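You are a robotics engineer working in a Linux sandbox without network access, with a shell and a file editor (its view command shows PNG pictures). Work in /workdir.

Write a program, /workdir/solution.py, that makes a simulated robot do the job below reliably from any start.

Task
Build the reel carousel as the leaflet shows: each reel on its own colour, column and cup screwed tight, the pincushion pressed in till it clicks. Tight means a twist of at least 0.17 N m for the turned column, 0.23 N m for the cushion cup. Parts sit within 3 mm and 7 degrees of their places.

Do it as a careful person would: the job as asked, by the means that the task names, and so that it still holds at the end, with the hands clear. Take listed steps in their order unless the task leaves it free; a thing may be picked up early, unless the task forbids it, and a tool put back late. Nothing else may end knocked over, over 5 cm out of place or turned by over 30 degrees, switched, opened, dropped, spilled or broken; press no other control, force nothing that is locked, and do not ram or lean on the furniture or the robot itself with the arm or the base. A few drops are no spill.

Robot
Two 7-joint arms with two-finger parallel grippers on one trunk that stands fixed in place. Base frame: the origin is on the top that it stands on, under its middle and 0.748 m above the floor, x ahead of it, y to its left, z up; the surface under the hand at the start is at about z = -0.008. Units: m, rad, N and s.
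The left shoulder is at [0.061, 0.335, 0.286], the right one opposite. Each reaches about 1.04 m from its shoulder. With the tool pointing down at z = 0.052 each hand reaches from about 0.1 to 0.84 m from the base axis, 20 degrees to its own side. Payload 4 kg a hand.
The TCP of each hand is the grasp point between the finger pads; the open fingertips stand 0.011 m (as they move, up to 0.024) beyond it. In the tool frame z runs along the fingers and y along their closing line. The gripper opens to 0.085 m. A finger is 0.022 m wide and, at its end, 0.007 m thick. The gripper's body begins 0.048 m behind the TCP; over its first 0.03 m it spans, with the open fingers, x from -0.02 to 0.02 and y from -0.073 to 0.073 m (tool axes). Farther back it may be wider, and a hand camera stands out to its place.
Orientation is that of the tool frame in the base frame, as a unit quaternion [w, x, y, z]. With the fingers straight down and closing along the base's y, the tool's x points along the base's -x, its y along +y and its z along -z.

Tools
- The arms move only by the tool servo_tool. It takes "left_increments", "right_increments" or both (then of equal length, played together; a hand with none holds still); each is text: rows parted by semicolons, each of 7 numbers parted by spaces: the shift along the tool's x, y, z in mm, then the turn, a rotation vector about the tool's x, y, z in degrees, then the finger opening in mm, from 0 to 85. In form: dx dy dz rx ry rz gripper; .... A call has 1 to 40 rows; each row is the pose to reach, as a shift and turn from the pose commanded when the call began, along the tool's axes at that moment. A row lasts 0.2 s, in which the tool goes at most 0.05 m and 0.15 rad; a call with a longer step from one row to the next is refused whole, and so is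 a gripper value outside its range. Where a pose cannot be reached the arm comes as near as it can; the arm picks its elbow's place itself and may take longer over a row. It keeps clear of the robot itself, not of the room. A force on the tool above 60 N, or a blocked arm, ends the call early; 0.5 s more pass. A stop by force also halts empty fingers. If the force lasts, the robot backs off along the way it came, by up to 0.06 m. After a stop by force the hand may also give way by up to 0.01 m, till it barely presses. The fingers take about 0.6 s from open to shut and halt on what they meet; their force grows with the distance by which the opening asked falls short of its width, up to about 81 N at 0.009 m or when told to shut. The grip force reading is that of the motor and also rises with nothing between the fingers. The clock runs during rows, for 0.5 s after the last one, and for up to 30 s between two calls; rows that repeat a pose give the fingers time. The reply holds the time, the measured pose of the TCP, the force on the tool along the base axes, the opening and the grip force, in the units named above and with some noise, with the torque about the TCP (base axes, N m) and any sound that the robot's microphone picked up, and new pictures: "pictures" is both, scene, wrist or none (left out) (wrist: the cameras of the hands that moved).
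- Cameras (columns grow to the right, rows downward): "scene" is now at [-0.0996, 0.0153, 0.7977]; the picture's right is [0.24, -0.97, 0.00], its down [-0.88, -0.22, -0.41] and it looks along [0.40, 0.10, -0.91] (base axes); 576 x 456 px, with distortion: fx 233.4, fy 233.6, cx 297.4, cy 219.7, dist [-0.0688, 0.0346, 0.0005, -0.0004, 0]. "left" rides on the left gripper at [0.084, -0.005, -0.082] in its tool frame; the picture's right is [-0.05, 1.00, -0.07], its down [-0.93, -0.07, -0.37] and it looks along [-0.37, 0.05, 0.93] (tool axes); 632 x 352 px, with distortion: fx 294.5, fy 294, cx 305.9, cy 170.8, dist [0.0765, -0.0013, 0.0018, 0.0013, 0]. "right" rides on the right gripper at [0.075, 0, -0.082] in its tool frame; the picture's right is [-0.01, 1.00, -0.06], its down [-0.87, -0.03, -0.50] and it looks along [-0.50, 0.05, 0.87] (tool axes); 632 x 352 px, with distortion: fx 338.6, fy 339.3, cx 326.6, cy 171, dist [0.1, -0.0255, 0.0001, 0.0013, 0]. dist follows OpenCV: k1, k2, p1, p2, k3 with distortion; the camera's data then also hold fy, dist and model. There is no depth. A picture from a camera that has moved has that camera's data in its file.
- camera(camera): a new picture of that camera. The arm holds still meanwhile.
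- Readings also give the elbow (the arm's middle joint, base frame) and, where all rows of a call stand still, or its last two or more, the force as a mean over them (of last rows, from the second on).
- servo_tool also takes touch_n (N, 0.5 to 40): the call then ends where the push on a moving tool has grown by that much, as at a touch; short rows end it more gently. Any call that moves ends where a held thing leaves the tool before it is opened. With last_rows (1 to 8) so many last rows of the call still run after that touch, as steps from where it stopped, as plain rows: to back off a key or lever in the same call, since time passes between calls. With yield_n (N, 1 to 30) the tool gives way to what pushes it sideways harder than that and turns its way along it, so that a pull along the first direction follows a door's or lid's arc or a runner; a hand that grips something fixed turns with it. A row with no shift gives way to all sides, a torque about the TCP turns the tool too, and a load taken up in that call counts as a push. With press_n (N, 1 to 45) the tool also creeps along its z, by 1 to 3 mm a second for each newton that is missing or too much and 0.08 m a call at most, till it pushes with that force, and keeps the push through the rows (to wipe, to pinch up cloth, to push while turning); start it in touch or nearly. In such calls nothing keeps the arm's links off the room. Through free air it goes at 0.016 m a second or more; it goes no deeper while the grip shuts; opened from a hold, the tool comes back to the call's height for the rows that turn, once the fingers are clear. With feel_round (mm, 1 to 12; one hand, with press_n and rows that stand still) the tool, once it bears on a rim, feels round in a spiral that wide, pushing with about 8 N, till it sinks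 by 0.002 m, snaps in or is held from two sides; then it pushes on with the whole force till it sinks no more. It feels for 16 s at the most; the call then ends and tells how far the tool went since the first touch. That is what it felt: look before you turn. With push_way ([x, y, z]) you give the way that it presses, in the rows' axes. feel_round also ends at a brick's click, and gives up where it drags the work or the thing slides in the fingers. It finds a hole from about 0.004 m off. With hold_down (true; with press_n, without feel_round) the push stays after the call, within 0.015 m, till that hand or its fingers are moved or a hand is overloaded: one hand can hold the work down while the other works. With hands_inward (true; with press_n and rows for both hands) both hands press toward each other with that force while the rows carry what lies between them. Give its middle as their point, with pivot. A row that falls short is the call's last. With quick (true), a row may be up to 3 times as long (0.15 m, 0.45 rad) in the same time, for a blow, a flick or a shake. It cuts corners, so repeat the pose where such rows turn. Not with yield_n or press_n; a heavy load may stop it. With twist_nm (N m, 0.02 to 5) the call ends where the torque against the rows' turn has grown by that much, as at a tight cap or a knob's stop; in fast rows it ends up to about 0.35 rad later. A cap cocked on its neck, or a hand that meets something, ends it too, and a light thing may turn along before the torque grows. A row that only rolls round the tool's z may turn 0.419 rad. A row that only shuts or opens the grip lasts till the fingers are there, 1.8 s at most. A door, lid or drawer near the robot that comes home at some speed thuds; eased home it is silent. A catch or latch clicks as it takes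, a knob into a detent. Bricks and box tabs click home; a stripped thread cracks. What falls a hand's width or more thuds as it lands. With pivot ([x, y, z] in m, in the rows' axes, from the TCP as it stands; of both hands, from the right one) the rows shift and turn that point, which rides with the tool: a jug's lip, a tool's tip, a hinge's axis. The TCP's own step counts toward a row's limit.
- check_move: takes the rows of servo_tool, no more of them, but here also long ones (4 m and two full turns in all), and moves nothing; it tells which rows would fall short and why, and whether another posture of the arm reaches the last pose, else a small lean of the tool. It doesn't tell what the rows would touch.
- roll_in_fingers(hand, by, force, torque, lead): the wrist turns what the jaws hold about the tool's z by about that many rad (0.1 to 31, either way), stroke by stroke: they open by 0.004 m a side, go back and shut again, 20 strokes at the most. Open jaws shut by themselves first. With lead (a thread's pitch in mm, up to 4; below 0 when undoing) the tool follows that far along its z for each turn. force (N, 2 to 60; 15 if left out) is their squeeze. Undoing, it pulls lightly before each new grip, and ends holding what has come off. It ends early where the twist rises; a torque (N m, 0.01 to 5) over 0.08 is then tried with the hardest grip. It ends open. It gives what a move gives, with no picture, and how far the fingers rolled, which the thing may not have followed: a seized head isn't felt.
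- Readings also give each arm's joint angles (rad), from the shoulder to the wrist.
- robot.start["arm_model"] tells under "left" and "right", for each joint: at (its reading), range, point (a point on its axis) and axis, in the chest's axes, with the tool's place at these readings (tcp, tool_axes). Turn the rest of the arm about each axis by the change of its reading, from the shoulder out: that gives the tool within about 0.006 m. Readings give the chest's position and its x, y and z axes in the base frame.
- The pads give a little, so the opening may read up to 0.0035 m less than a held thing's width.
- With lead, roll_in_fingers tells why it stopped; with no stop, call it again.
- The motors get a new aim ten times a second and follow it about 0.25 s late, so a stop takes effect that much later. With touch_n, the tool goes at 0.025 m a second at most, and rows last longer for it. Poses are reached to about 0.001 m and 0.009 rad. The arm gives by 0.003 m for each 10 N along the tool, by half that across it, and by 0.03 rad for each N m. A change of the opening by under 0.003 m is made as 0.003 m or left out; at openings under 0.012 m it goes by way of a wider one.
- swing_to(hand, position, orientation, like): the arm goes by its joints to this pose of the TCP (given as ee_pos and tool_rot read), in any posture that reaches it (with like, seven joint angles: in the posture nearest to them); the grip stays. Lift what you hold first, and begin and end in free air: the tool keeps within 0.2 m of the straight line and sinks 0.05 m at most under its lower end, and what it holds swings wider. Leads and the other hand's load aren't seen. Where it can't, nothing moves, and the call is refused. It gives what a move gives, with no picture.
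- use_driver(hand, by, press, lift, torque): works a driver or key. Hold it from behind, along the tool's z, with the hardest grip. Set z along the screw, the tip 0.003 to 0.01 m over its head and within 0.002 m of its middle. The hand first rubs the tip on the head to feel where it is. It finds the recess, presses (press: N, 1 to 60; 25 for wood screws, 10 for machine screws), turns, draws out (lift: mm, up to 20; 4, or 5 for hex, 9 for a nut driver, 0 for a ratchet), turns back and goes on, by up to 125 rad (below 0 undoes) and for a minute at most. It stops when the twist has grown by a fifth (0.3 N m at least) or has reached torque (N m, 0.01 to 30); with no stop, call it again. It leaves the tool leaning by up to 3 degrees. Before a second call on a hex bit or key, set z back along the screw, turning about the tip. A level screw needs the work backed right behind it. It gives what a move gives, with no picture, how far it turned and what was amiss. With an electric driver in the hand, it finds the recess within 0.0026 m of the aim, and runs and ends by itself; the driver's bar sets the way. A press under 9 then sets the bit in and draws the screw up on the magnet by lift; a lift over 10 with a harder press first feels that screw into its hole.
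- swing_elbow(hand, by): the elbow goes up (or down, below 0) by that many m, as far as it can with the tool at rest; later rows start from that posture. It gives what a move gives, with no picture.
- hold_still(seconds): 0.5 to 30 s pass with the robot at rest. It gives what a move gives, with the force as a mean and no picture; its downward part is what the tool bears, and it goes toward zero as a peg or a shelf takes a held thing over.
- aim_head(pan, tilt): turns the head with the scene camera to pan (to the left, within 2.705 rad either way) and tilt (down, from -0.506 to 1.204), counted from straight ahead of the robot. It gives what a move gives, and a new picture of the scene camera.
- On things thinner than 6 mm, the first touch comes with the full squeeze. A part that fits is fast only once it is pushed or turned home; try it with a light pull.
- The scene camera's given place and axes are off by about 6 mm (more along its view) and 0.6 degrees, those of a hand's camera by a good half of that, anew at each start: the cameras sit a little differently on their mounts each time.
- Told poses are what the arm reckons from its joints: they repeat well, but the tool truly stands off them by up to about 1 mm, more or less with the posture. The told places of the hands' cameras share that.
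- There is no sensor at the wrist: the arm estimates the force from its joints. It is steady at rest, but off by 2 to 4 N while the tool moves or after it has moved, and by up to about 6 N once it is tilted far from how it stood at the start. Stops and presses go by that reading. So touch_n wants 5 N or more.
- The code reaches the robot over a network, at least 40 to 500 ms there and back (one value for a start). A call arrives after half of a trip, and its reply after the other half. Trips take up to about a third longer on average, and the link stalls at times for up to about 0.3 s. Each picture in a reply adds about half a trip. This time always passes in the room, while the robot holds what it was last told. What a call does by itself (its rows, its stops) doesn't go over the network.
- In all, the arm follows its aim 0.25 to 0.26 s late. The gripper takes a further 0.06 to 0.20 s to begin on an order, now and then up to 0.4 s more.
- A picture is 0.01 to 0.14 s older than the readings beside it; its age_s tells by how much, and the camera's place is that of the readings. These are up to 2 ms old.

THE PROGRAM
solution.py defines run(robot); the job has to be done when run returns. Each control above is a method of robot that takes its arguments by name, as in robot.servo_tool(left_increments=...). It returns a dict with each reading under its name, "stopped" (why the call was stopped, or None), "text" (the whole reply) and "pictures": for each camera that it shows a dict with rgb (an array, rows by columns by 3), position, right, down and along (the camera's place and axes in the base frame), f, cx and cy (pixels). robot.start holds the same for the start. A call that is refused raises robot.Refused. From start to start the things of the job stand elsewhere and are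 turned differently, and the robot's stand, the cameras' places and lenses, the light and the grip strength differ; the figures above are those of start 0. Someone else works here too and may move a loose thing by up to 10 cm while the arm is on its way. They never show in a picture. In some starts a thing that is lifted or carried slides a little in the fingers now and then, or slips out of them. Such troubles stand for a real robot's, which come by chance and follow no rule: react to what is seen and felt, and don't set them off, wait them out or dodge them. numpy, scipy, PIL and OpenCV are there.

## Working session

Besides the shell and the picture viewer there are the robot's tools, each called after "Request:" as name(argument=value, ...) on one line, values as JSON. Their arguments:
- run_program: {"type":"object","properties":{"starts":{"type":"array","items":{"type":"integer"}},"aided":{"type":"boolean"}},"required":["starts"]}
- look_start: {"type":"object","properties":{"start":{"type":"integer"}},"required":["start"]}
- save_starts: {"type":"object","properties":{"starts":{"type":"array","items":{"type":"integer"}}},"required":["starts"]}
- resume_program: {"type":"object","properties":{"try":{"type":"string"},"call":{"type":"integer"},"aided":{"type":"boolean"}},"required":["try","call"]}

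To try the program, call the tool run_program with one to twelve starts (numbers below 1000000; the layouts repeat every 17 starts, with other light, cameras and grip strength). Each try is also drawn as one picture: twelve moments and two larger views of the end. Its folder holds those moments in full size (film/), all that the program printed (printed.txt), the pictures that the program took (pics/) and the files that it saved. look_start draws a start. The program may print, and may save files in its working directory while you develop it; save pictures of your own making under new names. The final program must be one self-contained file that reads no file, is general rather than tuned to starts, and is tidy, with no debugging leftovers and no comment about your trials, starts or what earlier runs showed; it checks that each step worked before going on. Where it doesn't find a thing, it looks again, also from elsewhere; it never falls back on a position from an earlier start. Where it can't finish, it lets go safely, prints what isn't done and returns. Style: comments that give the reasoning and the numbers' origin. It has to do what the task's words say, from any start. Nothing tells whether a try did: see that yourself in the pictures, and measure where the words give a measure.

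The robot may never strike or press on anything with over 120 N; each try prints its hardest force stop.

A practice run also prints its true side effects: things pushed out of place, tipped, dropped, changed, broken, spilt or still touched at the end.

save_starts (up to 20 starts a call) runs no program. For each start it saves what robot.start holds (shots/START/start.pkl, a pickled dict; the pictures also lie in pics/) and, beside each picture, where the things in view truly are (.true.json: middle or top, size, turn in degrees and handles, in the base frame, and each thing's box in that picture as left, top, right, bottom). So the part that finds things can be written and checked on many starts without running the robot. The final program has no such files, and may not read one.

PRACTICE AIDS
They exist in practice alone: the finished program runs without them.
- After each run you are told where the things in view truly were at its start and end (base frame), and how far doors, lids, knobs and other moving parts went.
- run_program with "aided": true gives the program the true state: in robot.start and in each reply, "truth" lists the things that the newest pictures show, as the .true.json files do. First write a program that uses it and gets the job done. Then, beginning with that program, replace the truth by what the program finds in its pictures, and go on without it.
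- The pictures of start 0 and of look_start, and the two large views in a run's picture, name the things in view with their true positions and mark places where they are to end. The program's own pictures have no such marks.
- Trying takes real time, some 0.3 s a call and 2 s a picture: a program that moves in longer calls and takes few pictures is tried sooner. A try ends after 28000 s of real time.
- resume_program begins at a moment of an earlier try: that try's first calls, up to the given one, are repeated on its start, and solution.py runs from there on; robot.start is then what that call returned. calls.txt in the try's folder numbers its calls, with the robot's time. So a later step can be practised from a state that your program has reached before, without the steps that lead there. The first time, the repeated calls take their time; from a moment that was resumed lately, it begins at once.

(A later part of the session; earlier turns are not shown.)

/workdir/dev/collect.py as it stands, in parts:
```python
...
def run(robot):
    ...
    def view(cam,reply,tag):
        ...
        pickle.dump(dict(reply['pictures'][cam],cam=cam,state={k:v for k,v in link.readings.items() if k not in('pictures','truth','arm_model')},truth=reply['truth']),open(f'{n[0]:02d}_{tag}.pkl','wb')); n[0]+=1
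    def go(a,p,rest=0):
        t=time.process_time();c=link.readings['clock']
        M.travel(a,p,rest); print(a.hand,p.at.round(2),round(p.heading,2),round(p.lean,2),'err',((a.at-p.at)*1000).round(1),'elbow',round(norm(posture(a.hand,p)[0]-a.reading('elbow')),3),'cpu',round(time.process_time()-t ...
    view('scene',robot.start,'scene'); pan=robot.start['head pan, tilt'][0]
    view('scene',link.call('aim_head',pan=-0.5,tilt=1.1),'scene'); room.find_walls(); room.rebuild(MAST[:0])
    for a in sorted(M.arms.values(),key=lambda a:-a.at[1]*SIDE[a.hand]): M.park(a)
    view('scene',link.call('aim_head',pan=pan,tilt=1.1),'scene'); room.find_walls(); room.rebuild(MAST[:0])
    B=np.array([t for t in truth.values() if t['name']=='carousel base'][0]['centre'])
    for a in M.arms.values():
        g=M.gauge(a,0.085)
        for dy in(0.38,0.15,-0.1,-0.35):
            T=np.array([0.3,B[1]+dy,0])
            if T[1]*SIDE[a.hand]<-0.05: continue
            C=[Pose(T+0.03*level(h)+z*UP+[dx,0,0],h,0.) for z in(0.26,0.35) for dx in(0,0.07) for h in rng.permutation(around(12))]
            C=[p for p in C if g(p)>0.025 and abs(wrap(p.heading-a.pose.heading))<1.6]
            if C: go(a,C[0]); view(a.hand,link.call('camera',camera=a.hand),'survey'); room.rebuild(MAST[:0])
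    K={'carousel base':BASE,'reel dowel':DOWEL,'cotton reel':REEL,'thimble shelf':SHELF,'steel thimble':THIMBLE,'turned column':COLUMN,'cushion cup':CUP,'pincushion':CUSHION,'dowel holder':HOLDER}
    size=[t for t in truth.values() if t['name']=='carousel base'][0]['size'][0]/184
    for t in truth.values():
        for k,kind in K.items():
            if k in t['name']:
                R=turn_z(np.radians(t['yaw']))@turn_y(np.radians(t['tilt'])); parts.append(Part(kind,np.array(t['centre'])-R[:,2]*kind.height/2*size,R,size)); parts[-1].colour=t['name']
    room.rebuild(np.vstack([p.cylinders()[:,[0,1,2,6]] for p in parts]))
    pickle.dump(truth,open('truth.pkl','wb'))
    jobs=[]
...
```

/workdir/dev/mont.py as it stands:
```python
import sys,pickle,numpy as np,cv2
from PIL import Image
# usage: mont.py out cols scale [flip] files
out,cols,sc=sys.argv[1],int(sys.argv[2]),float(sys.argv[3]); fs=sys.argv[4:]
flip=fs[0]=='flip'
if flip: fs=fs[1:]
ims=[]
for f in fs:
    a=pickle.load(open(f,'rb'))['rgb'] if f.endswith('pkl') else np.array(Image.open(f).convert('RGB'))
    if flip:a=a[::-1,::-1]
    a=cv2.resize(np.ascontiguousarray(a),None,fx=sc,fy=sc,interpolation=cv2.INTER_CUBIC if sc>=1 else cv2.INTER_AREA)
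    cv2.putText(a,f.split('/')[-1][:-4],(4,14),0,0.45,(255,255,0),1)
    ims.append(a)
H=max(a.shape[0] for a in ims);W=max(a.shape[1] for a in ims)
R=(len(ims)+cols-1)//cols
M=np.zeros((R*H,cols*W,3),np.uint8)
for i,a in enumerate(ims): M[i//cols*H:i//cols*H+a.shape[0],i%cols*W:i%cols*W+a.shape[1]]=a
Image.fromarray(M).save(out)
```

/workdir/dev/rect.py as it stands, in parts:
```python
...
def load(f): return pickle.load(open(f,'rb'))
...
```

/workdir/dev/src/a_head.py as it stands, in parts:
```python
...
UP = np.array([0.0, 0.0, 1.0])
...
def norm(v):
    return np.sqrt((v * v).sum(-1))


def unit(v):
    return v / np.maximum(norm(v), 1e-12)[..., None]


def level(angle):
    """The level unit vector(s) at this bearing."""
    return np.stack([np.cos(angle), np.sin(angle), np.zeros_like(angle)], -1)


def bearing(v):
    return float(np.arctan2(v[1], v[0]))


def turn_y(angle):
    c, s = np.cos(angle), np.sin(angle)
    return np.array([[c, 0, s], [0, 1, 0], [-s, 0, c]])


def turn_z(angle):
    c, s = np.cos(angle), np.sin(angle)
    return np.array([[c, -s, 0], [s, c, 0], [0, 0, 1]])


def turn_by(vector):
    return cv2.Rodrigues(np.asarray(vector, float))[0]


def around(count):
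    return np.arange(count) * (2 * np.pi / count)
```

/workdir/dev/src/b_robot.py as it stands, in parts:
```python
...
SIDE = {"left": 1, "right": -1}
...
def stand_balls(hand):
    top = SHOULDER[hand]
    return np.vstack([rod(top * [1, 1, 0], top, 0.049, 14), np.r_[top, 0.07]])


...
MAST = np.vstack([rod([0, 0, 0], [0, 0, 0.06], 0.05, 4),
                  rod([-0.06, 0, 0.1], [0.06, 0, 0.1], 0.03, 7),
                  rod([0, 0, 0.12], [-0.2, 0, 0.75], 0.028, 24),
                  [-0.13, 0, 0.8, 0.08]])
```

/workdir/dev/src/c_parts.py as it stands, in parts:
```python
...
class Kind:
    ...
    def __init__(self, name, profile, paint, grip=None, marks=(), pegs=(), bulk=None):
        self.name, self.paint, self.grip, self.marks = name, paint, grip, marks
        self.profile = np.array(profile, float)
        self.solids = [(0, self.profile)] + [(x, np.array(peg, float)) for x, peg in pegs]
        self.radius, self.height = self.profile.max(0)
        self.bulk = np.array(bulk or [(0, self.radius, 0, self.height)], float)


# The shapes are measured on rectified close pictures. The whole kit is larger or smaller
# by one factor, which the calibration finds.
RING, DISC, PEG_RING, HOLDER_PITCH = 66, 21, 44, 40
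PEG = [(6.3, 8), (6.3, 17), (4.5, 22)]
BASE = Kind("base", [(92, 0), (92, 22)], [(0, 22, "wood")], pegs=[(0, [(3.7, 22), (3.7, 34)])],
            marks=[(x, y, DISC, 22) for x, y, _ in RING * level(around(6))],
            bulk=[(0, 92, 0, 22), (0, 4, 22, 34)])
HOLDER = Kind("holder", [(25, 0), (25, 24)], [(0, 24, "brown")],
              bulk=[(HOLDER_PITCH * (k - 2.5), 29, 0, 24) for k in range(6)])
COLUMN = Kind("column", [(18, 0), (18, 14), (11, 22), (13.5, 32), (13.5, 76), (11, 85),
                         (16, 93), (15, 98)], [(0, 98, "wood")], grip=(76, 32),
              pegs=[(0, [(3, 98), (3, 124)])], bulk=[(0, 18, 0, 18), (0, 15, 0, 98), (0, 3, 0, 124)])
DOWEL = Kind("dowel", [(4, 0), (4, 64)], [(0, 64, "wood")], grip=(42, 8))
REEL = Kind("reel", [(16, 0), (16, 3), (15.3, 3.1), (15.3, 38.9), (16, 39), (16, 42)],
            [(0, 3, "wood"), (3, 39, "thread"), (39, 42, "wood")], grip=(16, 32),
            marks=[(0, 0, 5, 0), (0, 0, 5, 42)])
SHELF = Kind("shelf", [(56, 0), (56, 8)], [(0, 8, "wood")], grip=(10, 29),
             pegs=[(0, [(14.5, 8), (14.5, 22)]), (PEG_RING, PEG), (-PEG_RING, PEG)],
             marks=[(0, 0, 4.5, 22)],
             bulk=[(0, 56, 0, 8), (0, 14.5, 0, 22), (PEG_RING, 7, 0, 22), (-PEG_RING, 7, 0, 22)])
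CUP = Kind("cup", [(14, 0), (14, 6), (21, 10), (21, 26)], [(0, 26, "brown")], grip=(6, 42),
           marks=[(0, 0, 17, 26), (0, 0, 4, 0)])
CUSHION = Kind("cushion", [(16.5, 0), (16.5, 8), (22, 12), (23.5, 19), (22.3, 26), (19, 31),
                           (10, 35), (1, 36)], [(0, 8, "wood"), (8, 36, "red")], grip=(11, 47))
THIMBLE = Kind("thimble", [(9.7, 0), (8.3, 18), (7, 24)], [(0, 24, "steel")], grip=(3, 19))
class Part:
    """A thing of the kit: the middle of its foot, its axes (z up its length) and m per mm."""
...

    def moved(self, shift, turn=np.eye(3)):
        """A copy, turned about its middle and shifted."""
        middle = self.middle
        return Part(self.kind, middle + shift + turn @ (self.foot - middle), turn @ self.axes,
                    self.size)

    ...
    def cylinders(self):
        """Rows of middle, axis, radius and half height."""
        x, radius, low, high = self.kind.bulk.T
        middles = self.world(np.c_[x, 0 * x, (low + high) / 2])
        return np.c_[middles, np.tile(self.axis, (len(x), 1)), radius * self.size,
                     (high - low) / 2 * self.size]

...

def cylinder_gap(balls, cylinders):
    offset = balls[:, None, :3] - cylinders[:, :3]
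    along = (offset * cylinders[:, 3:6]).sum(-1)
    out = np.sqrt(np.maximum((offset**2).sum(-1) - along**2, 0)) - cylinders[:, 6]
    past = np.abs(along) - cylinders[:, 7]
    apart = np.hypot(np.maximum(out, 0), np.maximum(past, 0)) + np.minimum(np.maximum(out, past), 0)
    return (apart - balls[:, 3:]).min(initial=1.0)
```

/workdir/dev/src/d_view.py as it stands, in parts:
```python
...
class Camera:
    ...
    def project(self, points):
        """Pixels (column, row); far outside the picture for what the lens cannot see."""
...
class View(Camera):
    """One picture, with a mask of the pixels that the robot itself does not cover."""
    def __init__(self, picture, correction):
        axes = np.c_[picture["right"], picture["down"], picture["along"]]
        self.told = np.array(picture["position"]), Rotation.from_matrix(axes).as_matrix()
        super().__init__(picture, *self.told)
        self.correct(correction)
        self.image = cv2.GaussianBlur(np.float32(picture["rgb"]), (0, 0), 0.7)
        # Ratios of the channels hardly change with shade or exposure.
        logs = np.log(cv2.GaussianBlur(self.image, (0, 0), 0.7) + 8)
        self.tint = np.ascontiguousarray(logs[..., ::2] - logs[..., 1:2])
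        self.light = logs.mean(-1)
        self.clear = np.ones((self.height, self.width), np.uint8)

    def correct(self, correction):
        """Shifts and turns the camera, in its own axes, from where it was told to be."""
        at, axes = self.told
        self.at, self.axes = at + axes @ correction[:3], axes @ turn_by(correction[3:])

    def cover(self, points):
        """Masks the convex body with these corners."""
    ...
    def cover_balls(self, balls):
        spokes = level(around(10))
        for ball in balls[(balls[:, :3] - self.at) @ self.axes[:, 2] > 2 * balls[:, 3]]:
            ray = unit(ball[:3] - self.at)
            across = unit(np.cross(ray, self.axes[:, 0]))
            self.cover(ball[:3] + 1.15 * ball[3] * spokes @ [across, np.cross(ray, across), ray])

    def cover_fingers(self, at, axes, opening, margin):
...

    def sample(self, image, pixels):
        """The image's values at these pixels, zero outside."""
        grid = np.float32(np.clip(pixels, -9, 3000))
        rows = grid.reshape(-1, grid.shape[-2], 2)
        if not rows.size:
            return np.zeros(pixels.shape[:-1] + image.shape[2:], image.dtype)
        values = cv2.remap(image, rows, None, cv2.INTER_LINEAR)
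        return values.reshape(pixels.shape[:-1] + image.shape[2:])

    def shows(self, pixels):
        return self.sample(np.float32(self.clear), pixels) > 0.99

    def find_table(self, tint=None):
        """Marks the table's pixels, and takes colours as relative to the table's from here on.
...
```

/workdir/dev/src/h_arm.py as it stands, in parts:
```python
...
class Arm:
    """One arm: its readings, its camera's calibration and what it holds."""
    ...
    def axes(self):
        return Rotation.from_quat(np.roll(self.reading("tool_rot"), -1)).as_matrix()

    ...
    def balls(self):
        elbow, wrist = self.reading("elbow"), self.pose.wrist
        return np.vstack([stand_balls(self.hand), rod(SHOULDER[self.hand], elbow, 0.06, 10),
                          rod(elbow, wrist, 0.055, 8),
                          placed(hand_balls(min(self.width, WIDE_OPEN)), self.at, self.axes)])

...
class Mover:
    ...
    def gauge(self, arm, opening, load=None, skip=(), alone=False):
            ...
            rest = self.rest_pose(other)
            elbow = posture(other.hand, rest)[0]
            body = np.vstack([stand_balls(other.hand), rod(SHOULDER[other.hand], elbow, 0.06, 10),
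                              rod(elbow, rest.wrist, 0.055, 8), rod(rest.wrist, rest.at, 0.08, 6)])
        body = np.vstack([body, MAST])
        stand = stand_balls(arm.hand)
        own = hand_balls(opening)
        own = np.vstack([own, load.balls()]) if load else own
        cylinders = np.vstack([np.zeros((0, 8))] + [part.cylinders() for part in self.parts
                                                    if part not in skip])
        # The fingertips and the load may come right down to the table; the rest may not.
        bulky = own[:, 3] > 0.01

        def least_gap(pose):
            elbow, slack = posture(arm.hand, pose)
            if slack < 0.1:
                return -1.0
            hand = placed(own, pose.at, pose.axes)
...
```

```bash
cd /workdir && ls runs/010_start4/*.pkl | tr '\n' ' ' && python3 dev/mont.py dev/a.png 3 0.85 runs/010_start4/0[3-9]_*.pkl runs/010_start4/1[0-4]_*.pkl
```

```text
runs/010_start4/00_scene.pkl runs/010_start4/01_scene.pkl runs/010_start4/02_scene.pkl runs/010_start4/03_survey.pkl runs/010_start4/04_survey.pkl runs/010_start4/05_survey.pkl runs/010_start4/06_survey.pkl runs/010_start4/07_cushion.pkl runs/010_start4/08_reel.pkl runs/010_start4/09_thimble.pkl runs/010_start4/10_thimble.pkl runs/010_start4/11_reel.pkl runs/010_start4/12_column.pkl runs/010_start4/13_calib.pkl runs/010_start4/14_calib.pkl runs/010_start4/15_calib.pkl runs/010_start4/16_calib.pkl runs/010_start4/17_calib.pkl runs/010_start4/truth.pkl 
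```

View /workdir/dev/a.png

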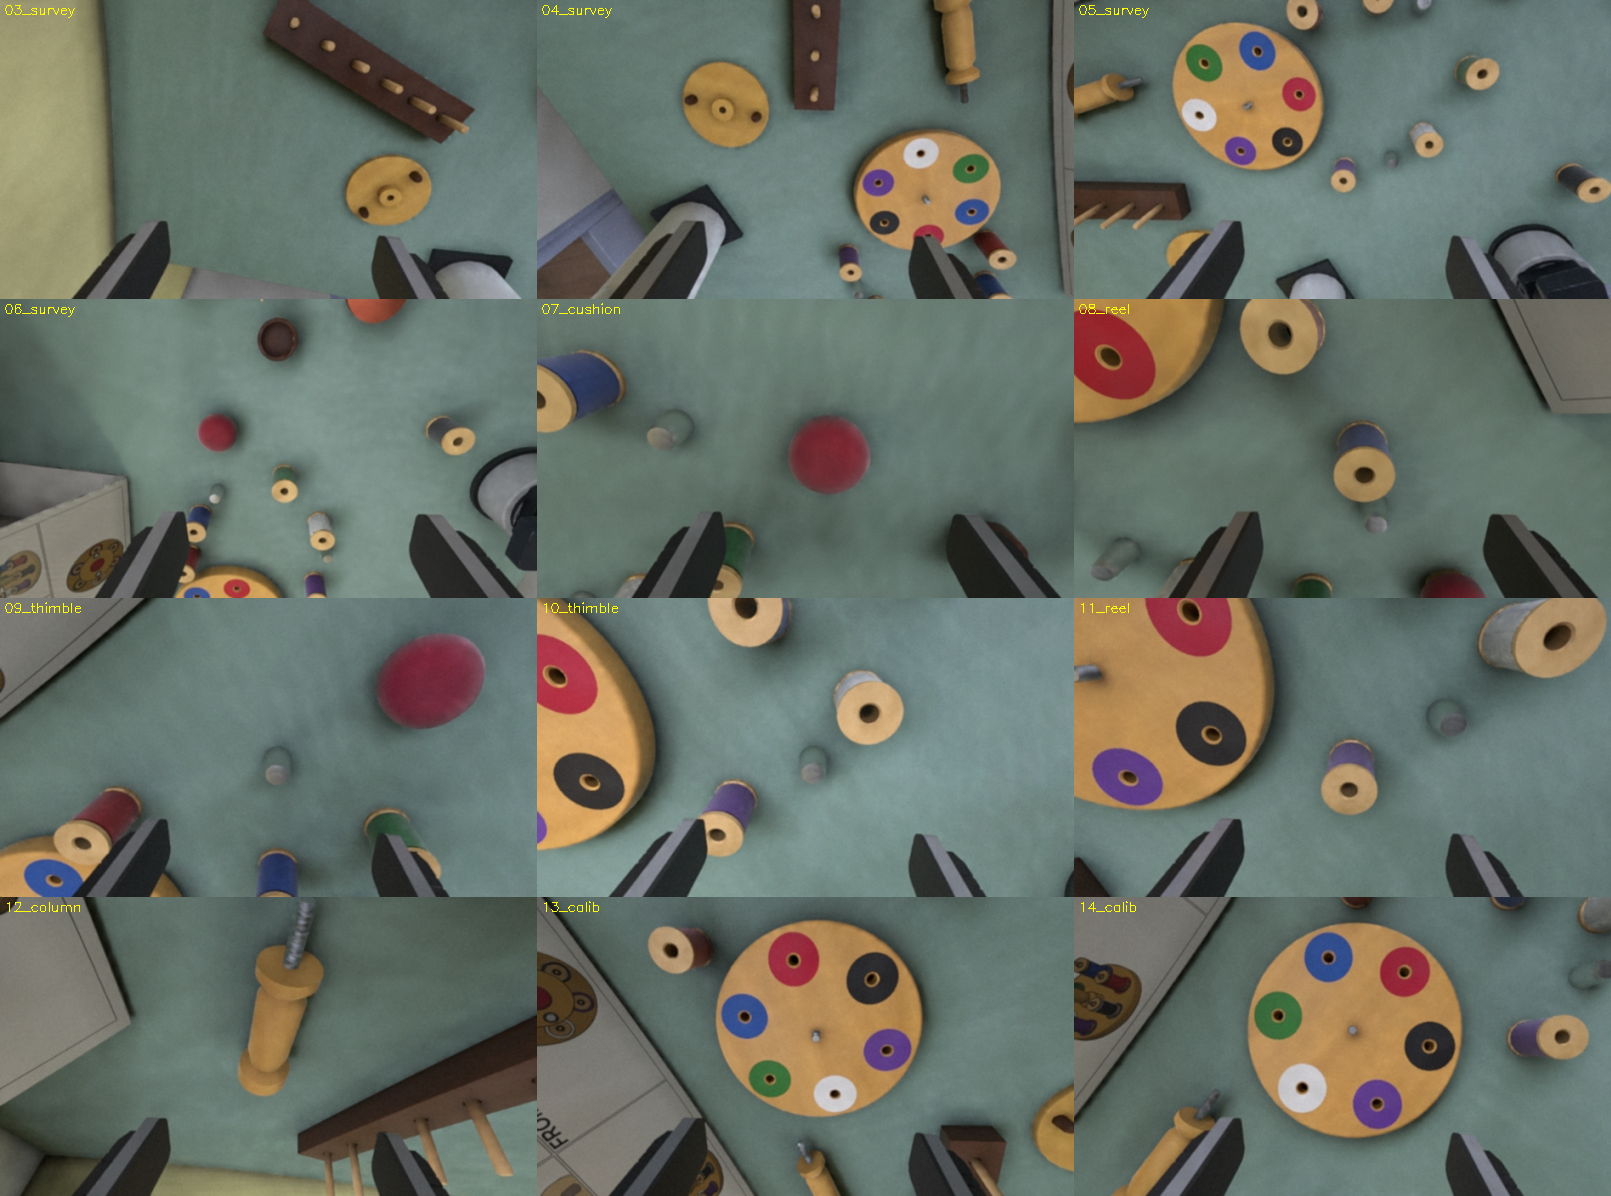

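```bash
cd /workdir && cat > dev/src/e_fit.py <<'EOF'
# ---------------------------------------------------------------- measuring by outlines

def hidden(points, eye, cylinders):
    """Which points have one of the cylinders between them and the eye."""
    axis, radius, half = cylinders[:, 3:6], cylinders[:, 6], cylinders[:, 7]
    start, ray = points[:, None] - cylinders[:, :3], (eye - points)[:, None]
    height, climb = (start * axis).sum(-1), (ray * axis).sum(-1) + 1e-12
    start, ray = start - height[..., None] * axis, ray - climb[..., None] * axis
    ends = np.clip([(-half - height) / climb, (half - height) / climb], 0, 1)
    first, last = ends.min(0), ends.max(0)
    nearest = np.clip(-(start * ray).sum(-1) / ((ray * ray).sum(-1) + 1e-12), first, last)
    return ((norm(start + nearest[..., None] * ray) < radius) & (first < last)).any(1)


def in_sight(view, part, points, screens):
    """Which of these points on a part's near side are not covered by anything."""
    world = part.world(points)
    return (view.shows(view.project(world)) & ~hidden(world, view.at, cylinders_of(screens))
            & ~hidden(points, part.local(view.at), part.kind.core))


def edges_seen_from(kind, eye):
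    """Points and tangents of the rims, the flanks' contours and the marks that face the eye."""
    points, tangents = [], []

    def ring(centre, radius, shown):
        angles = around(int(np.clip(2.5 * radius, 14, 90)))
        angles = angles[shown(level(angles))]
        points.append(centre + radius * level(angles))
        tangents.append(level(angles + np.pi / 2))

    for x, corners, normals in kind.solids:
        offset = eye - [x, 0, 0]
        # A face is turned to the eye where its outward direction d has n_r * (d . eye) > limit.
        limits = normals[:, 0] * corners[1:, 0] - normals[:, 1] * (offset[2] - corners[1:, 1])
        for k, (radius, z) in enumerate(corners[1:-1]):
            def shown(out):
                below, above = (normals[j, 0] * (out @ offset) > limits[j] for j in (k, k + 1))
                return below | above if normals[k] @ normals[k + 1] < 0.6 else below ^ above
            ring(np.array([x, 0, z]), radius, shown)
        for low, high, normal, limit in zip(corners, corners[1:], normals, limits):
            if abs(limit) < normal[0] * norm(offset[:2]):
                count = int(norm(high - low) / 2.5) + 1
                radii, zs = (low + (high - low) * (np.arange(count)[:, None] + 0.5) / count).T
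                for side in (-1, 1):
                    out = level(bearing(offset) + side * np.arccos(limit / normal[0] / norm(offset[:2])))
                    points.append([x, 0, 0] + radii[:, None] * out + zs[:, None] * UP)
                    tangents.append(np.tile(normal[0] * UP - normal[1] * out, (count, 1)))
    for x, y, radius, z in kind.marks:
        if (eye[2] > z) == (z > 0):
            ring(np.array([x, y, z]), radius, lambda out: slice(None))
    return np.vstack(points), np.vstack(tangents)


class Outline:
    """The edges of a part that one view should show, as points in the part's own frame."""

    def __init__(self, view, part, screens=()):
        points, tangents = edges_seen_from(part.kind, part.local(view.at))
        whole = (~hidden(points, part.local(view.at), part.kind.core)).sum()
        seen = in_sight(view, part, points, screens)
        self.view, self.points, self.share = view, points[seen], seen.sum() / max(whole, 1)
        self.pixels = view.project(part.world(self.points))
        along = unit(view.project(part.world(self.points + 0.1 * tangents[seen])) - self.pixels)
        self.normals = along[:, ::-1] * [1, -1]

    def match(self, pixels=None):
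        """1 where the picture has an edge of the right direction all along, 0 by chance."""
        x, y = self.normals.T
        grain = self.view.sample(self.view.grain, self.pixels if pixels is None else pixels)
        return (grain * np.c_[x * x - y * y, 2 * x * y]).sum((-1, -2)) / max(len(x), 1)

    def snap(self, reach):
        """Finds the edge across each point, within about reach pixels, and how sure it is."""
        steps = np.arange(-reach - 1, reach + 1.01, 0.25)
        values = self.view.sample(self.view.image, self.pixels[:, None]
                                  + steps[:, None] * self.normals[:, None], cv2.INTER_CUBIC)
        slope, steps = norm(values[:, 4:] - values[:, :-4]), steps[2:-2]
        peaks = (slope[:, 1:-1] >= slope[:, :-2]) & (slope[:, 1:-1] > slope[:, 2:])
        best = (peaks * slope[:, 1:-1] * np.exp(-(steps[1:-1] / reach) ** 2)).argmax(1)
        rows = np.arange(len(best))
        before, top, after = (slope[rows, best + k] for k in range(3))
        offsets = steps[best + 1] + 0.125 * (after - before) / np.maximum(2 * top - before - after, 1e-3)
        self.weights = peaks[rows, best] * top / np.hypot(top, 3 * self.view.noise)
        self.found = self.pixels + np.clip(offsets, -9, 9)[:, None] * self.normals

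    def misfit(self, part):
        apart = self.view.project(part.world(self.points)) - self.found
        return (apart * self.normals).sum(1) * self.weights


def adjust(views, build, count, screens=(), reaches=(3, 2, 1.5)):
    """Least squares on the edges. build makes the part from count unknowns, each of which
    is zero give or take one."""
    unknowns = np.zeros(count)
    for reach in reaches:
        outlines = [Outline(view, build(unknowns), screens) for view in views]
        for outline in outlines:
            outline.snap(reach)

        def misfit(values):
            part = build(values)
            return np.concatenate([outline.misfit(part) for outline in outlines])

        start, now = misfit(unknowns), np.zeros(count)
        slopes = np.column_stack([(misfit(unknowns + step) - start) / 0.01 for step in 0.01 * np.eye(count)])
        for _ in range(6):
            # Edges are good to about half a pixel; one far off belongs to something else.
            weights = 1 / (1 + ((start + slopes @ now) / (reach / 4)) ** 2) / 0.5**2
            now = -np.linalg.solve(slopes.T * weights @ slopes + np.eye(count),
                                   slopes.T * weights @ start + unknowns)
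        unknowns = unknowns + now
    return build(unknowns)


def fit(view, part, freedom, screens=()):
    """The part moved onto its edges. Each row of freedom is a likely shift and turn."""
    def build(unknowns):
        change = unknowns @ freedom
        return part.moved(change[:3], turn_by(change[3:]))

    return adjust([view], build, len(freedom), screens)


def slide(view, part, shifts, screens=()):
    """The part shifted to where its outline matches best, and that match."""
    outline = Outline(view, part, screens)
    matches = outline.match(view.project(np.float32(part.world(outline.points) + shifts[:, None])))
    return part.moved(shifts[matches.argmax()]), matches.max()


def disc_of(radius, step, axes=np.eye(3)[:2]):
    """A grid of shifts in the plane of two axes."""
    count = int(radius / step)
    grid = step * (np.indices((2 * count + 1,) * 2).reshape(2, -1).T - count)
    return grid[norm(grid) <= radius] @ axes


EOF
python3 - <<'EOF'
import re
p='/workdir/dev/src/c_parts.py'; s=open(p).read()
s=s.replace('''        self.solids = [(0, self.profile)] + [(x, np.array(peg, float)) for x, peg in pegs]
        self.radius, self.height = self.profile.max(0)
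        self.bulk = np.array(bulk or [(0, self.radius, 0, self.height)], float)
''','''        self.radius, self.height = self.profile.max(0)
        self.bulk = np.array(bulk or [(0, self.radius, 0, self.height)], float)
        self.solids, core = [], []
        for x, body in [(0, profile), *pegs]:
            corners = np.array([(0, body[0][1]), *body, (0, body[-1][1])], float)
            self.solids.append((x, corners, unit(np.diff(corners, axis=0)[:, ::-1] * [1, -1])))
            for low, high in zip(corners[1:-2], corners[2:-1]):
                cuts = np.linspace(low, high, int(abs(high[0] - low[0]) / 2) + 2)
                core += [(x, 0, (a[1] + b[1]) / 2, *UP, min(a[0], b[0]) - 0.2, (b[1] - a[1]) / 2 - 0.1)
                         for a, b in zip(cuts, cuts[1:])]
        # Cylinders just inside the surface: they tell what the part hides of itself.
        self.core = np.array(core)
''')
s=s.replace('''    def moved(self''','''    def local(self, points):
        return (points - self.foot) @ self.axes / self.size

    def moved(self''')
s=s.replace('''def cylinder_gap''','''def cylinders_of(parts):
    return np.vstack([np.zeros((0, 8))] + [part.cylinders() for part in parts])


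def cylinder_gap''')
s=s.replace('[(16, 0), (16, 3), (15.3, 3.1), (15.3, 38.9), (16, 39), (16, 42)]','[(16, 0), (16, 2.5), (15.3, 4), (15.3, 38), (16, 39.5), (16, 42)]')
open(p,'w').write(s)
p='/workdir/dev/src/d_view.py'; s=open(p).read()
s=s.replace('''        self.clear = np.ones((self.height, self.width), np.uint8)
''','''        self.clear = np.ones((self.height, self.width), np.uint8)
        # Edge directions as doubled angles, of length one where the edge is well above the noise.
        dy, dx = np.gradient(self.image, axis=(0, 1))
        xx, xy, yy = (cv2.GaussianBlur((a * b).sum(-1), (0, 0), 0.8)
                      for a, b in ((dx, dx), (dx, dy), (dy, dy)))
        self.noise = max(float(np.sqrt(np.percentile(xx + yy, 30))), 1.2)
        self.grain = np.dstack([xx - yy, 2 * xy]) / (xx + yy + 6 * self.noise**2)[..., None]
''')
s=s.replace("def sample(self, image, pixels):","def sample(self, image, pixels, method=cv2.INTER_LINEAR):").replace("None, cv2.INTER_LINEAR)","None, method)")
open(p,'w').write(s)
p='/workdir/dev/src/h_arm.py'; s=open(p).read()
s=s.replace('''np.vstack([np.zeros((0, 8))] + [part.cylinders() for part in self.parts
                                                    if part not in skip])''','cylinders_of(part for part in self.parts if part not in skip)')
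open(p,'w').write(s)
EOF
cat > dev/lib.py <<'EOF'
import glob,pickle,sys,time
from PIL import Image
exec(compile(''.join(open(f).read() for f in sorted(glob.glob('/workdir/dev/src/*.py'))),'SRC','exec'))
open('/tmp/SRC.py','w').write(''.join(open(f).read() for f in sorted(glob.glob('/workdir/dev/src/*.py'))))
np.set_printoptions(precision=2,suppress=True,linewidth=200)
KN={'carousel base':BASE,'reel dowel':DOWEL,'cotton reel':REEL,'thimble shelf':SHELF,'steel thimble':THIMBLE,'turned column':COLUMN,'cushion cup':CUP,'pincushion':CUSHION,'dowel holder':HOLDER}
class FL:
    def __init__(s,r): s.readings=r
def mkview(f,tints=None,corr=np.zeros(6)):
    p=pickle.load(open(f,'rb')); cam=p['cam']; v=View(p,corr); v.p=p; v.file=f; v.cam=cam
    for h in SIDE:
        a=Arm(FL(p['state']),h)
        if h==cam: v.cover_fingers(a.at,a.axes,min(a.width,.085),0.004); v.cover_balls(stand_balls(cam))
        else: v.cover_balls(a.balls())
    v.cover_balls(MAST)
    if tints is not None:
        v.find_table(tints.get(cam)); tints.setdefault(cam,v.table_tint)
    return v
def tparts(truth,size):
    out=[]
    for t in truth:
        for k,kind in KN.items():
            if k in t['name']:
                R=turn_z(np.radians(t['yaw']))@turn_y(np.radians(t['tilt'])); h=kind.bulk[:,3].max()
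                p=Part(kind,np.array(t['centre'])-R[:,2]*h/2*size,R,size); p.name=t['name']; out.append(p)
    return out
def tsize(d):
    T=pickle.load(open(d+'/truth.pkl','rb')).values()
    return [t for t in T if t['name']=='carousel base'][0]['size'][0]/184
def draw(v,parts,k=3,crop=True,pad=12,screens=(),col=(255,0,255),text=None,out=None):
    P=[Outline(v,p,screens).pixels for p in parts]; A=np.vstack(P+[np.zeros((0,2))])
    if crop and len(A): lo=np.maximum(A.min(0)-pad,0).astype(int); hi=(A.max(0)+pad).astype(int)
    else: lo=np.zeros(2,int); hi=np.array([v.width,v.height])
    a=v.lens['rgb'][lo[1]:hi[1],lo[0]:hi[0]]
    if out: k=out/max(a.shape[:2])
    a=cv2.resize(np.ascontiguousarray(a),None,fx=k,fy=k,interpolation=cv2.INTER_CUBIC)
    for q in (A-lo+0.5)*k-0.5: cv2.circle(a,tuple(np.int32(q*16)),12,col,-1,cv2.LINE_AA,4)
    if text: cv2.putText(a,text,(2,11),0,0.4,(255,255,0))
    return a
def mont(ims,cols,out='/workdir/dev/a.png'):
    H=max(a.shape[0] for a in ims);W=max(a.shape[1] for a in ims);R=(len(ims)+cols-1)//cols
    M=np.zeros((R*H,cols*W,3),np.uint8)
    for i,a in enumerate(ims): M[i//cols*H:i//cols*H+a.shape[0],i%cols*W:i%cols*W+a.shape[1]]=a
    Image.fromarray(M).save(out)
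DIRS=['/workdir/runs/009_start1']+['/workdir/runs/010_start%d'%i for i in(3,4,5,7,9,11,12,15,16)]
EOF
cat > dev/t3.py <<'EOF'
from lib import *
ims=[]; CAL={}
for d in DIRS:
    size=tsize(d); views=[mkview(f) for f in sorted(glob.glob(d+'/*calib.pkl'))]
    if len(views)<3: print(d,'few'); continue
    T=tparts(views[-1].p['truth'],size); b0=[p for p in T if p.kind is BASE][0]
    t=time.time(); last=[0]
    def build(u):
        c=u[:6]*([0.003]*3+[0.006]*3); last[0]=c
        for v in views: v.correct(c)
        return Part(BASE,b0.foot+u[6:9]*0.01,turn_z(b0.yaw+u[9]*0.1),size*(1+0.05*u[10]))
    b=adjust(views,build,11,(),(6,4,3,2,1.5,1.5))
    r=[]
    for v in views:
        o=Outline(v,b); o.snap(1.5); m=o.misfit(b); 
        q=fit(v,b,np.diag([.01,.01,.01,0,0,.1])[[0,1,2,5]]); r.append(((q.foot-b.foot)*1000).round(1).tolist())
    print(d[-7:],views[0].cam,len(views),'corr',last[0]*1000,'d',(b.foot-b0.foot)*1000,'size %.4f'%(b.size/size),'match %.2f'%o.match(),'med %.2f'%np.median(abs(m)),'noise %.1f'%v.noise,'%.2fs'%(time.time()-t)); print('    ',r)
    CAL[d]=(views[0].cam,last[0],b.foot,b.size)
    ims.append(draw(views[1],[b],out=500))
pickle.dump(CAL,open('cal.pkl','wb'))
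mont(ims[:6],3)
EOF
cd dev && python3 t3.py
```

```text
_start1 left 4 corr [-3.7  -1.62  5.61  4.44  5.15 -3.43] d [-0.41 -0.43  1.04] size 0.9924 match 0.95 med 0.30 noise 1.2 0.13s
     [[0.0, -0.0, -0.0], [-0.1, 0.0, -0.0], [0.1, 0.1, 0.2], [0.0, -0.0, -0.2]]
_start3 right 5 corr [-2.51 -0.03  6.75 -2.91  2.61 -4.17] d [ 0.04  0.61 -0.44] size 0.9970 match 0.93 med 0.35 noise 1.8 0.15s
     [[-0.0, -0.0, -0.1], [-0.0, 0.1, 0.3], [-0.0, -0.1, 0.1], [0.0, -0.1, -0.1], [0.0, 0.0, -0.0]]
_start4 left 5 corr [ 0.8  -0.13  6.6  20.59  4.71  9.19] d [ 0.19  0.52 -0.93] size 0.9786 match 0.78 med 0.34 noise 1.6 0.16s
     [[0.0, 0.0, -0.4], [0.1, 0.0, -0.1], [-0.1, 0.0, 0.1], [-2.4, -0.9, 0.2], [-1.8, -1.8, -0.5]]
_start5 right 5 corr [-0.88 -1.53 -0.3  -2.85  9.11 -2.81] d [ 0.72  0.46 -0.11] size 0.9960 match 0.91 med 0.24 noise 2.1 0.13s
     [[0.0, 0.0, 0.1], [0.0, -0.0, 0.1], [-0.0, 0.0, 0.1], [0.1, -0.1, -0.2], [-0.1, -0.1, -0.2]]
_start7 left 4 corr [ 0.6  -4.41  0.5  -2.12  5.74 -7.72] d [-0.42 -0.08  0.54] size 0.9920 match 0.97 med 0.28 noise 1.2 0.11s
     [[-0.0, -0.1, -0.0], [-0.0, 0.0, 0.0], [0.1, 0.2, 0.3], [0.1, -0.1, -0.4]]
_start9 right 4 corr [ 3.41 -2.58  0.42 -2.04  2.01  4.19] d [-1.   -0.03  0.43] size 0.9969 match 0.95 med 0.22 noise 2.2 0.11s
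     [[0.1, 0.1, 0.3], [0.0, -0.1, 0.0], [0.0, 0.0, 0.0], [-0.0, -0.1, -0.1]]
start11 right 5 corr [ 2.67 -0.02  1.29 -4.68 -1.    0.49] d [-0.13  0.74 -1.48] size 0.9970 match 0.96 med 0.23 noise 2.1 0.13s
     [[0.0, -0.1, 0.1], [-0.0, 0.1, 0.1], [-0.0, -0.0, 0.0], [-0.0, -0.1, -0.1], [0.0, 0.1, -0.0]]
start12 right 5 corr [-0.39 -0.03 -5.68 -0.81  6.19 -1.11] d [-0.36 -0.62  0.49] size 0.9931 match 0.96 med 0.24 noise 1.2 0.13s
     [[0.0, -0.1, -0.2], [-0.1, 0.2, -0.1], [-0.0, -0.0, 0.2], [-0.0, 0.0, 0.1], [0.0, 0.1, 0.0]]
start15 left 5 corr [ 3.43  0.52 -9.37 -2.47  6.78  1.43] d [ 0.51 -0.04 -0.19] size 0.9940 match 0.95 med 0.34 noise 1.6 0.13s
     [[-0.1, 0.0, 0.3], [-0.0, 0.0, 0.1], [0.1, 0.0, 0.2], [-0.1, -0.0, -0.1], [-0.1, -0.0, -0.2]]
start16 right 4 corr [-2.02  2.54 -2.12  5.89  0.5  -7.35] d [-0.45 -0.    0.58] size 0.9982 match 0.94 med 0.26 noise 1.5 0.11s
     [[0.0, -0.0, 0.1], [-0.0, 0.0, -0.0], [-0.0, 0.0, -0.0], [0.0, 0.0, -0.1]]
```

View /workdir/dev/a.png

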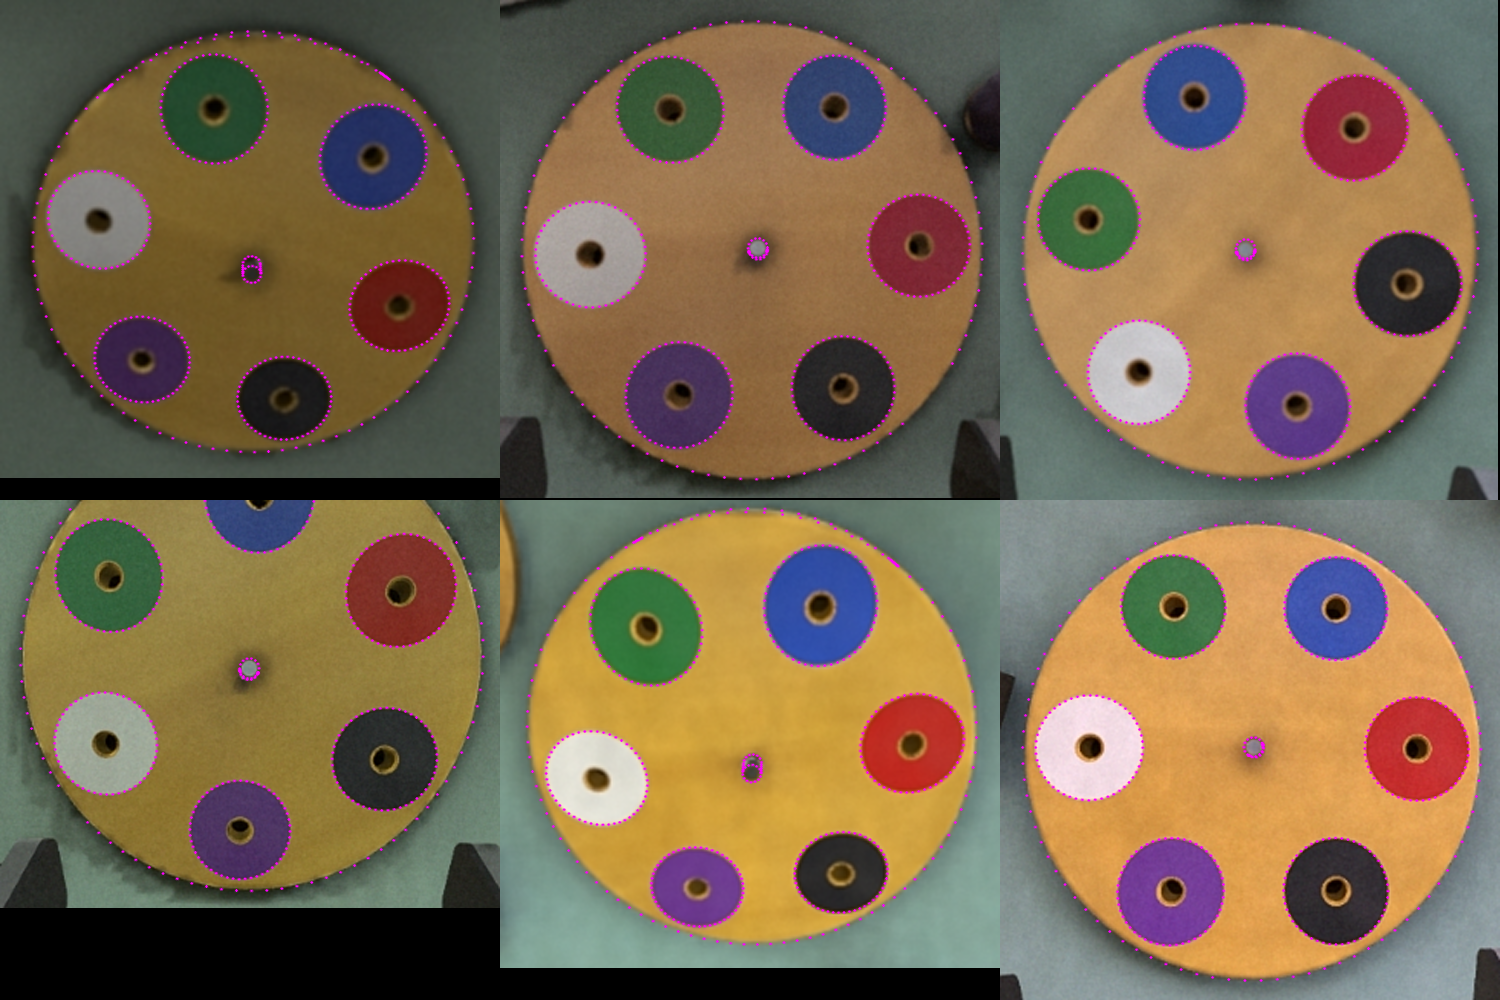

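```bash
cd /workdir && cat >> dev/src/e_fit.py <<'EOF'
def calibrate(sightings):
    """The camera's correction and the base, from (view, base as fitted in that view) pairs.

    The hand's poses are known, so views from different sides and distances tell apart the
    camera's place on the hand, the base's place and the kit's size.
    """
    outlines = [Outline(view, base) for view, base in sightings]
    for outline in outlines:
        outline.snap(1.5)
    first = sightings[0][1]
    # The cameras' data are off by about 4 mm (more along the view) and 0.4 degrees.
    likely = np.array([0.003, 0.003, 0.006] + [0.006] * 3 + [0.03] * 3 + [0.1, 0.08])

    def build(unknowns):
        change = unknowns * likely
        for outline in outlines:
            outline.view.correct(change[:6])
        return change[:6], Part(BASE, first.foot + change[6:9], turn_z(first.yaw + change[9]),
                                first.size * (1 + change[10]))

    def misfit(unknowns):
        base = build(unknowns)[1]
        return np.concatenate([outline.misfit(base) / 0.5 for outline in outlines] + [unknowns])

    return build(least_squares(misfit, np.zeros(len(likely)), loss="soft_l1").x)


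EOF
cat > dev/t3.py <<'EOF'
from lib import *
CAL={}
for d in DIRS:
    size=tsize(d); views=[mkview(f) for f in sorted(glob.glob(d+'/*calib.pkl'))]
    T=tparts(views[-1].p['truth'],size); b0=[p for p in T if p.kind is BASE][0]
    t=time.time(); F=np.diag([.01,.01,.01,0,0,.1])[[0,1,2,5]]
    S=[(v,fit(v,slide(v,b0,disc_of(0.015,0.001))[0],F)) for v in views]
    c,b=calibrate(S)
    r=[]
    for v in views:
        o=Outline(v,b); o.snap(1.5); m=o.misfit(b); 
        q=fit(v,b,F); r.append(((q.foot-b.foot)*1000))
    print(d[-7:],views[0].cam,len(views),'corr',c*1000,'d',(b.foot-b0.foot)*1000,'size %.4f'%(b.size/size),'match %.2f'%o.match(),'med %.2f'%np.median(abs(m)),'%.2fs'%(time.time()-t),np.abs(r).max(0))
    CAL[d]=(views[0].cam,c,b.foot,b.size)
pickle.dump(CAL,open('cal.pkl','wb'))
EOF
cat > dev/dims.py <<'EOF'
from lib import *
CAL=pickle.load(open('cal.pkl','rb'))
kinds=[globals()[k] for k in sys.argv[1:]]
rows={k:[] for k in kinds}; ims={k:[] for k in kinds}
for d in DIRS:
    cam,c,foot,size=CAL[d]
    for f in sorted(glob.glob(d+'/[0-9]*.pkl')):
        if pickle.load(open(f,'rb'))['cam']!=cam: continue
        v=mkview(f,None,c); T=tparts(v.p['truth'],size)
        for p in T:
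            if p.kind not in kinds or norm(p.middle-v.at)>0.42: continue
            if p.upright: p.foot[2]=foot[2]+(6*size if p.kind is DOWEL else 0)
            else: p.foot[2]=foot[2]+18.2*size
            scr=[q for q in T if q is not p and q.kind is not HOLDER]
            if Outline(v,p,scr).share<0.8: continue
            F=np.diag([.005,.005,0,0,0,.05])[[0,1,5]]
            q=fit(v,slide(v,p,disc_of(0.003,0.0007),scr)[0],F,scr); o=Outline(v,q,scr); o.snap(2)
            ims[p.kind].append((norm(p.middle-v.at),draw(v,[q],out=260,screens=scr,text='%.2f %.2f'%(o.match(),norm(p.middle-v.at)))))
            k=p.kind; P=o.points; m0=o.misfit(q); cols=[]; names=[]
            def col(D): 
                o.points=P+0.01*D; r=(o.misfit(q)-m0)/0.01; o.points=P; return r
            groups={}
            for x,corners,_ in k.solids:
                R=(P-[x,0,0])*[1,1,0]; r=norm(R); C=corners[1:-1]
                on=(abs(np.interp(P[:,2],C[:,1],C[:,0],left=-9,right=-9)-r)<0.01)
                for i in range(len(C)):
                    w=(np.interp(P[:,2],C[:,1],np.eye(len(C))[i])*on)[:,None]
                    for nm,D in(('r',unit(R)*w),('z',UP*w)): groups[(nm,)+tuple(C[i])]=groups.get((nm,)+tuple(C[i]),0)+D
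                if x: groups['x',abs(x),0]=groups.get(('x',abs(x),0),0)+on[:,None]*np.array([np.sign(x),0,0])
            for x,y,rad,z in k.marks:
                R=(P-[x,y,z]); on=((abs(norm(R)-rad)<0.01)&(abs(R[:,2])<0.01))[:,None]
                groups['mr',rad,z]=groups.get(('mr',rad,z),0)+unit(R)*on
                if x or y: groups['ring',rad,z]=groups.get(('ring',rad,z),0)+unit(np.array([x,y,0]))*on
            A=np.column_stack([col(D) for D in groups.values()])
            N=np.column_stack([col(np.tile(q.axes.T@e,(len(P),1))) for e in np.eye(3)[:2]]+[col(np.cross(q.axes.T@UP,P)/50)])
            rows[k].append((A,N,m0,list(groups)))
for k in kinds:
    x=np.zeros(rows[k][0][0].shape[1]); ns=[np.zeros(3) for _ in rows[k]]
    for it in range(12):
        H=np.eye(len(x))*3; g=0
        for i,(A,N,m,names) in enumerate(rows[k]):
            w=1/(1+((m+A@x+N@ns[i])/0.7)**2); G=np.linalg.inv(N.T*w@N+1e-3*np.eye(3))@(N.T*w)
            ns[i]=-G@(m+A@x); A2=A-N@(G@A); m2=m-N@(G@m); H=H+A2.T*w@A2; g=g+A2.T*w@m2
        x=-np.linalg.solve(H,g)
    print(k.name,len(rows[k]),'; '.join('%s(%g,%g) %+.2f'%(*n,a) for n,a in zip(names,x)))
mont([a for k in kinds for _,a in sorted(ims[k],key=lambda t:t[0])[:6]],6)
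EOF
cd dev && python3 t3.py && python3 dims.py BASE COLUMN DOWEL REEL SHELF CUP CUSHION THIMBLE
```

```text
_start1 left 4 corr [-3.78 -1.76  5.42  3.97  5.47 -3.66] d [-0.42 -0.45  0.82] size 0.9932 match 0.95 med 0.32 0.23s [0.11 0.14 0.38]
_start3 right 5 corr [-2.47 -0.06  6.18 -3.1   2.56 -4.79] d [ 0.02  0.6  -0.61] size 0.9989 match 0.93 med 0.36 0.26s [0.05 0.12 0.57]
_start4 left 5 corr [ 1.74 -4.46  0.41  1.93  3.42  4.67] d [-0.72 -0.    0.95] size 0.9926 match 0.96 med 0.37 0.28s [0.44 0.2  0.66]
_start5 right 5 corr [-0.87 -1.68 -0.26 -3.66  9.8  -6.92] d [ 0.72  0.45 -0.11] size 0.9946 match 0.92 med 0.27 0.26s [0.13 0.07 0.52]
_start7 left 4 corr [ 0.75 -4.62  0.19 -3.03  5.13 -7.46] d [-0.41 -0.07  0.36] size 0.9925 match 0.97 med 0.31 0.20s [0.13 0.33 0.64]
_start9 right 4 corr [ 3.52 -2.74 -0.31 -2.68  1.74  1.72] d [-1.01 -0.05  0.36] size 0.9983 match 0.95 med 0.28 0.21s [0.15 0.12 0.73]
start11 right 5 corr [ 2.77 -0.04  0.6  -4.98 -1.57  1.32] d [-0.14  0.75 -1.57] size 0.9982 match 0.96 med 0.28 0.25s [0.13 0.19 0.55]
start12 right 5 corr [-0.25  0.1  -6.6  -0.98  5.68 -0.94] d [-0.36 -0.64  0.32] size 0.9955 match 0.96 med 0.32 0.25s [0.1  0.25 0.53]
start15 left 5 corr [ -0.54  -5.58  23.56  -3.55  18.51 -27.5 ] d [0.56 0.   1.34] size 0.8952 match 0.78 med 0.52 0.26s [2.45 1.77 7.28]
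start16 right 4 corr [-2.17  2.43 -3.44  5.18  0.92 -9.21] d [-0.47 -0.02  0.39] size 1.0021 match 0.94 med 0.32 0.25s [0.07 0.08 0.57]
base 55 r(92,0) +0.19; z(92,0) +3.12; r(92,22) +0.09; z(92,22) -1.76; r(3.7,22) +0.16; z(3.7,22) +0.33; r(3.7,34) -0.63; z(3.7,34) -0.23; mr(21,22) -0.09; ring(21,22) +0.27
column 3 r(18,0) -0.25; z(18,0) +0.48; r(18,14) +0.21; z(18,14) +0.24; r(11,22) +0.44; z(11,22) +0.32; r(13.5,32) +0.06; z(13.5,32) +0.08; r(13.5,76) +0.17; z(13.5,76) +0.04; r(11,85) -0.32; z(11,85) -0.25; r(16,93) -0.14; z(16,93) -0.55; r(15,98) +0.44; z(15,98) -0.42; r(3,98) +0.11; z(3,98) +0.11; r(3,124) +0.25; z(3,124) -0.06
dowel 49 r(4,0) +0.12; z(4,0) +0.18; r(4,64) -0.00; z(4,64) +0.17
reel 124 r(16,0) -0.20; z(16,0) +0.45; r(16,2.5) -0.19; z(16,2.5) +0.54; r(15.3,4) -0.03; z(15.3,4) +0.25; r(15.3,38) -0.21; z(15.3,38) +0.88; r(16,39.5) -0.13; z(16,39.5) +1.55; r(16,42) +0.06; z(16,42) +0.72; mr(5,0) -0.00; mr(5,42) -0.12
shelf 10 r(56,0) -0.59; z(56,0) +0.30; r(56,8) -0.45; z(56,8) +0.28; r(14.5,8) -0.59; z(14.5,8) +0.79; r(14.5,22) -0.69; z(14.5,22) -0.86; r(6.3,8) -0.24; z(6.3,8) +0.23; r(6.3,17) -0.21; z(6.3,17) +0.46; r(4.5,22) -0.21; z(4.5,22) +0.47; x(44,0) -1.30; mr(4.5,22) -0.15
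cup 11 r(14,0) -0.40; z(14,0) +0.32; r(14,6) -0.00; z(14,6) -0.00; r(21,10) -0.69; z(21,10) +0.83; r(21,26) -0.27; z(21,26) +0.64; mr(17,26) -0.26; mr(4,0) -0.00
cushion 13 r(16.5,0) -0.35; z(16.5,0) +0.31; r(16.5,8) +0.05; z(16.5,8) -0.11; r(22,12) +0.25; z(22,12) -0.03; r(23.5,19) -0.07; z(23.5,19) +0.69; r(22.3,26) +0.11; z(22.3,26) +0.23; r(19,31) +0.81; z(19,31) -0.44; r(10,35) -0.00; z(10,35) -0.00; r(1,36) -0.00; z(1,36) -0.00
thimble 36 r(9.7,0) +0.35; z(9.7,0) +0.30; r(8.3,18) +0.08; z(8.3,18) -0.12; r(7,24) -0.04; z(7,24) -0.31
```

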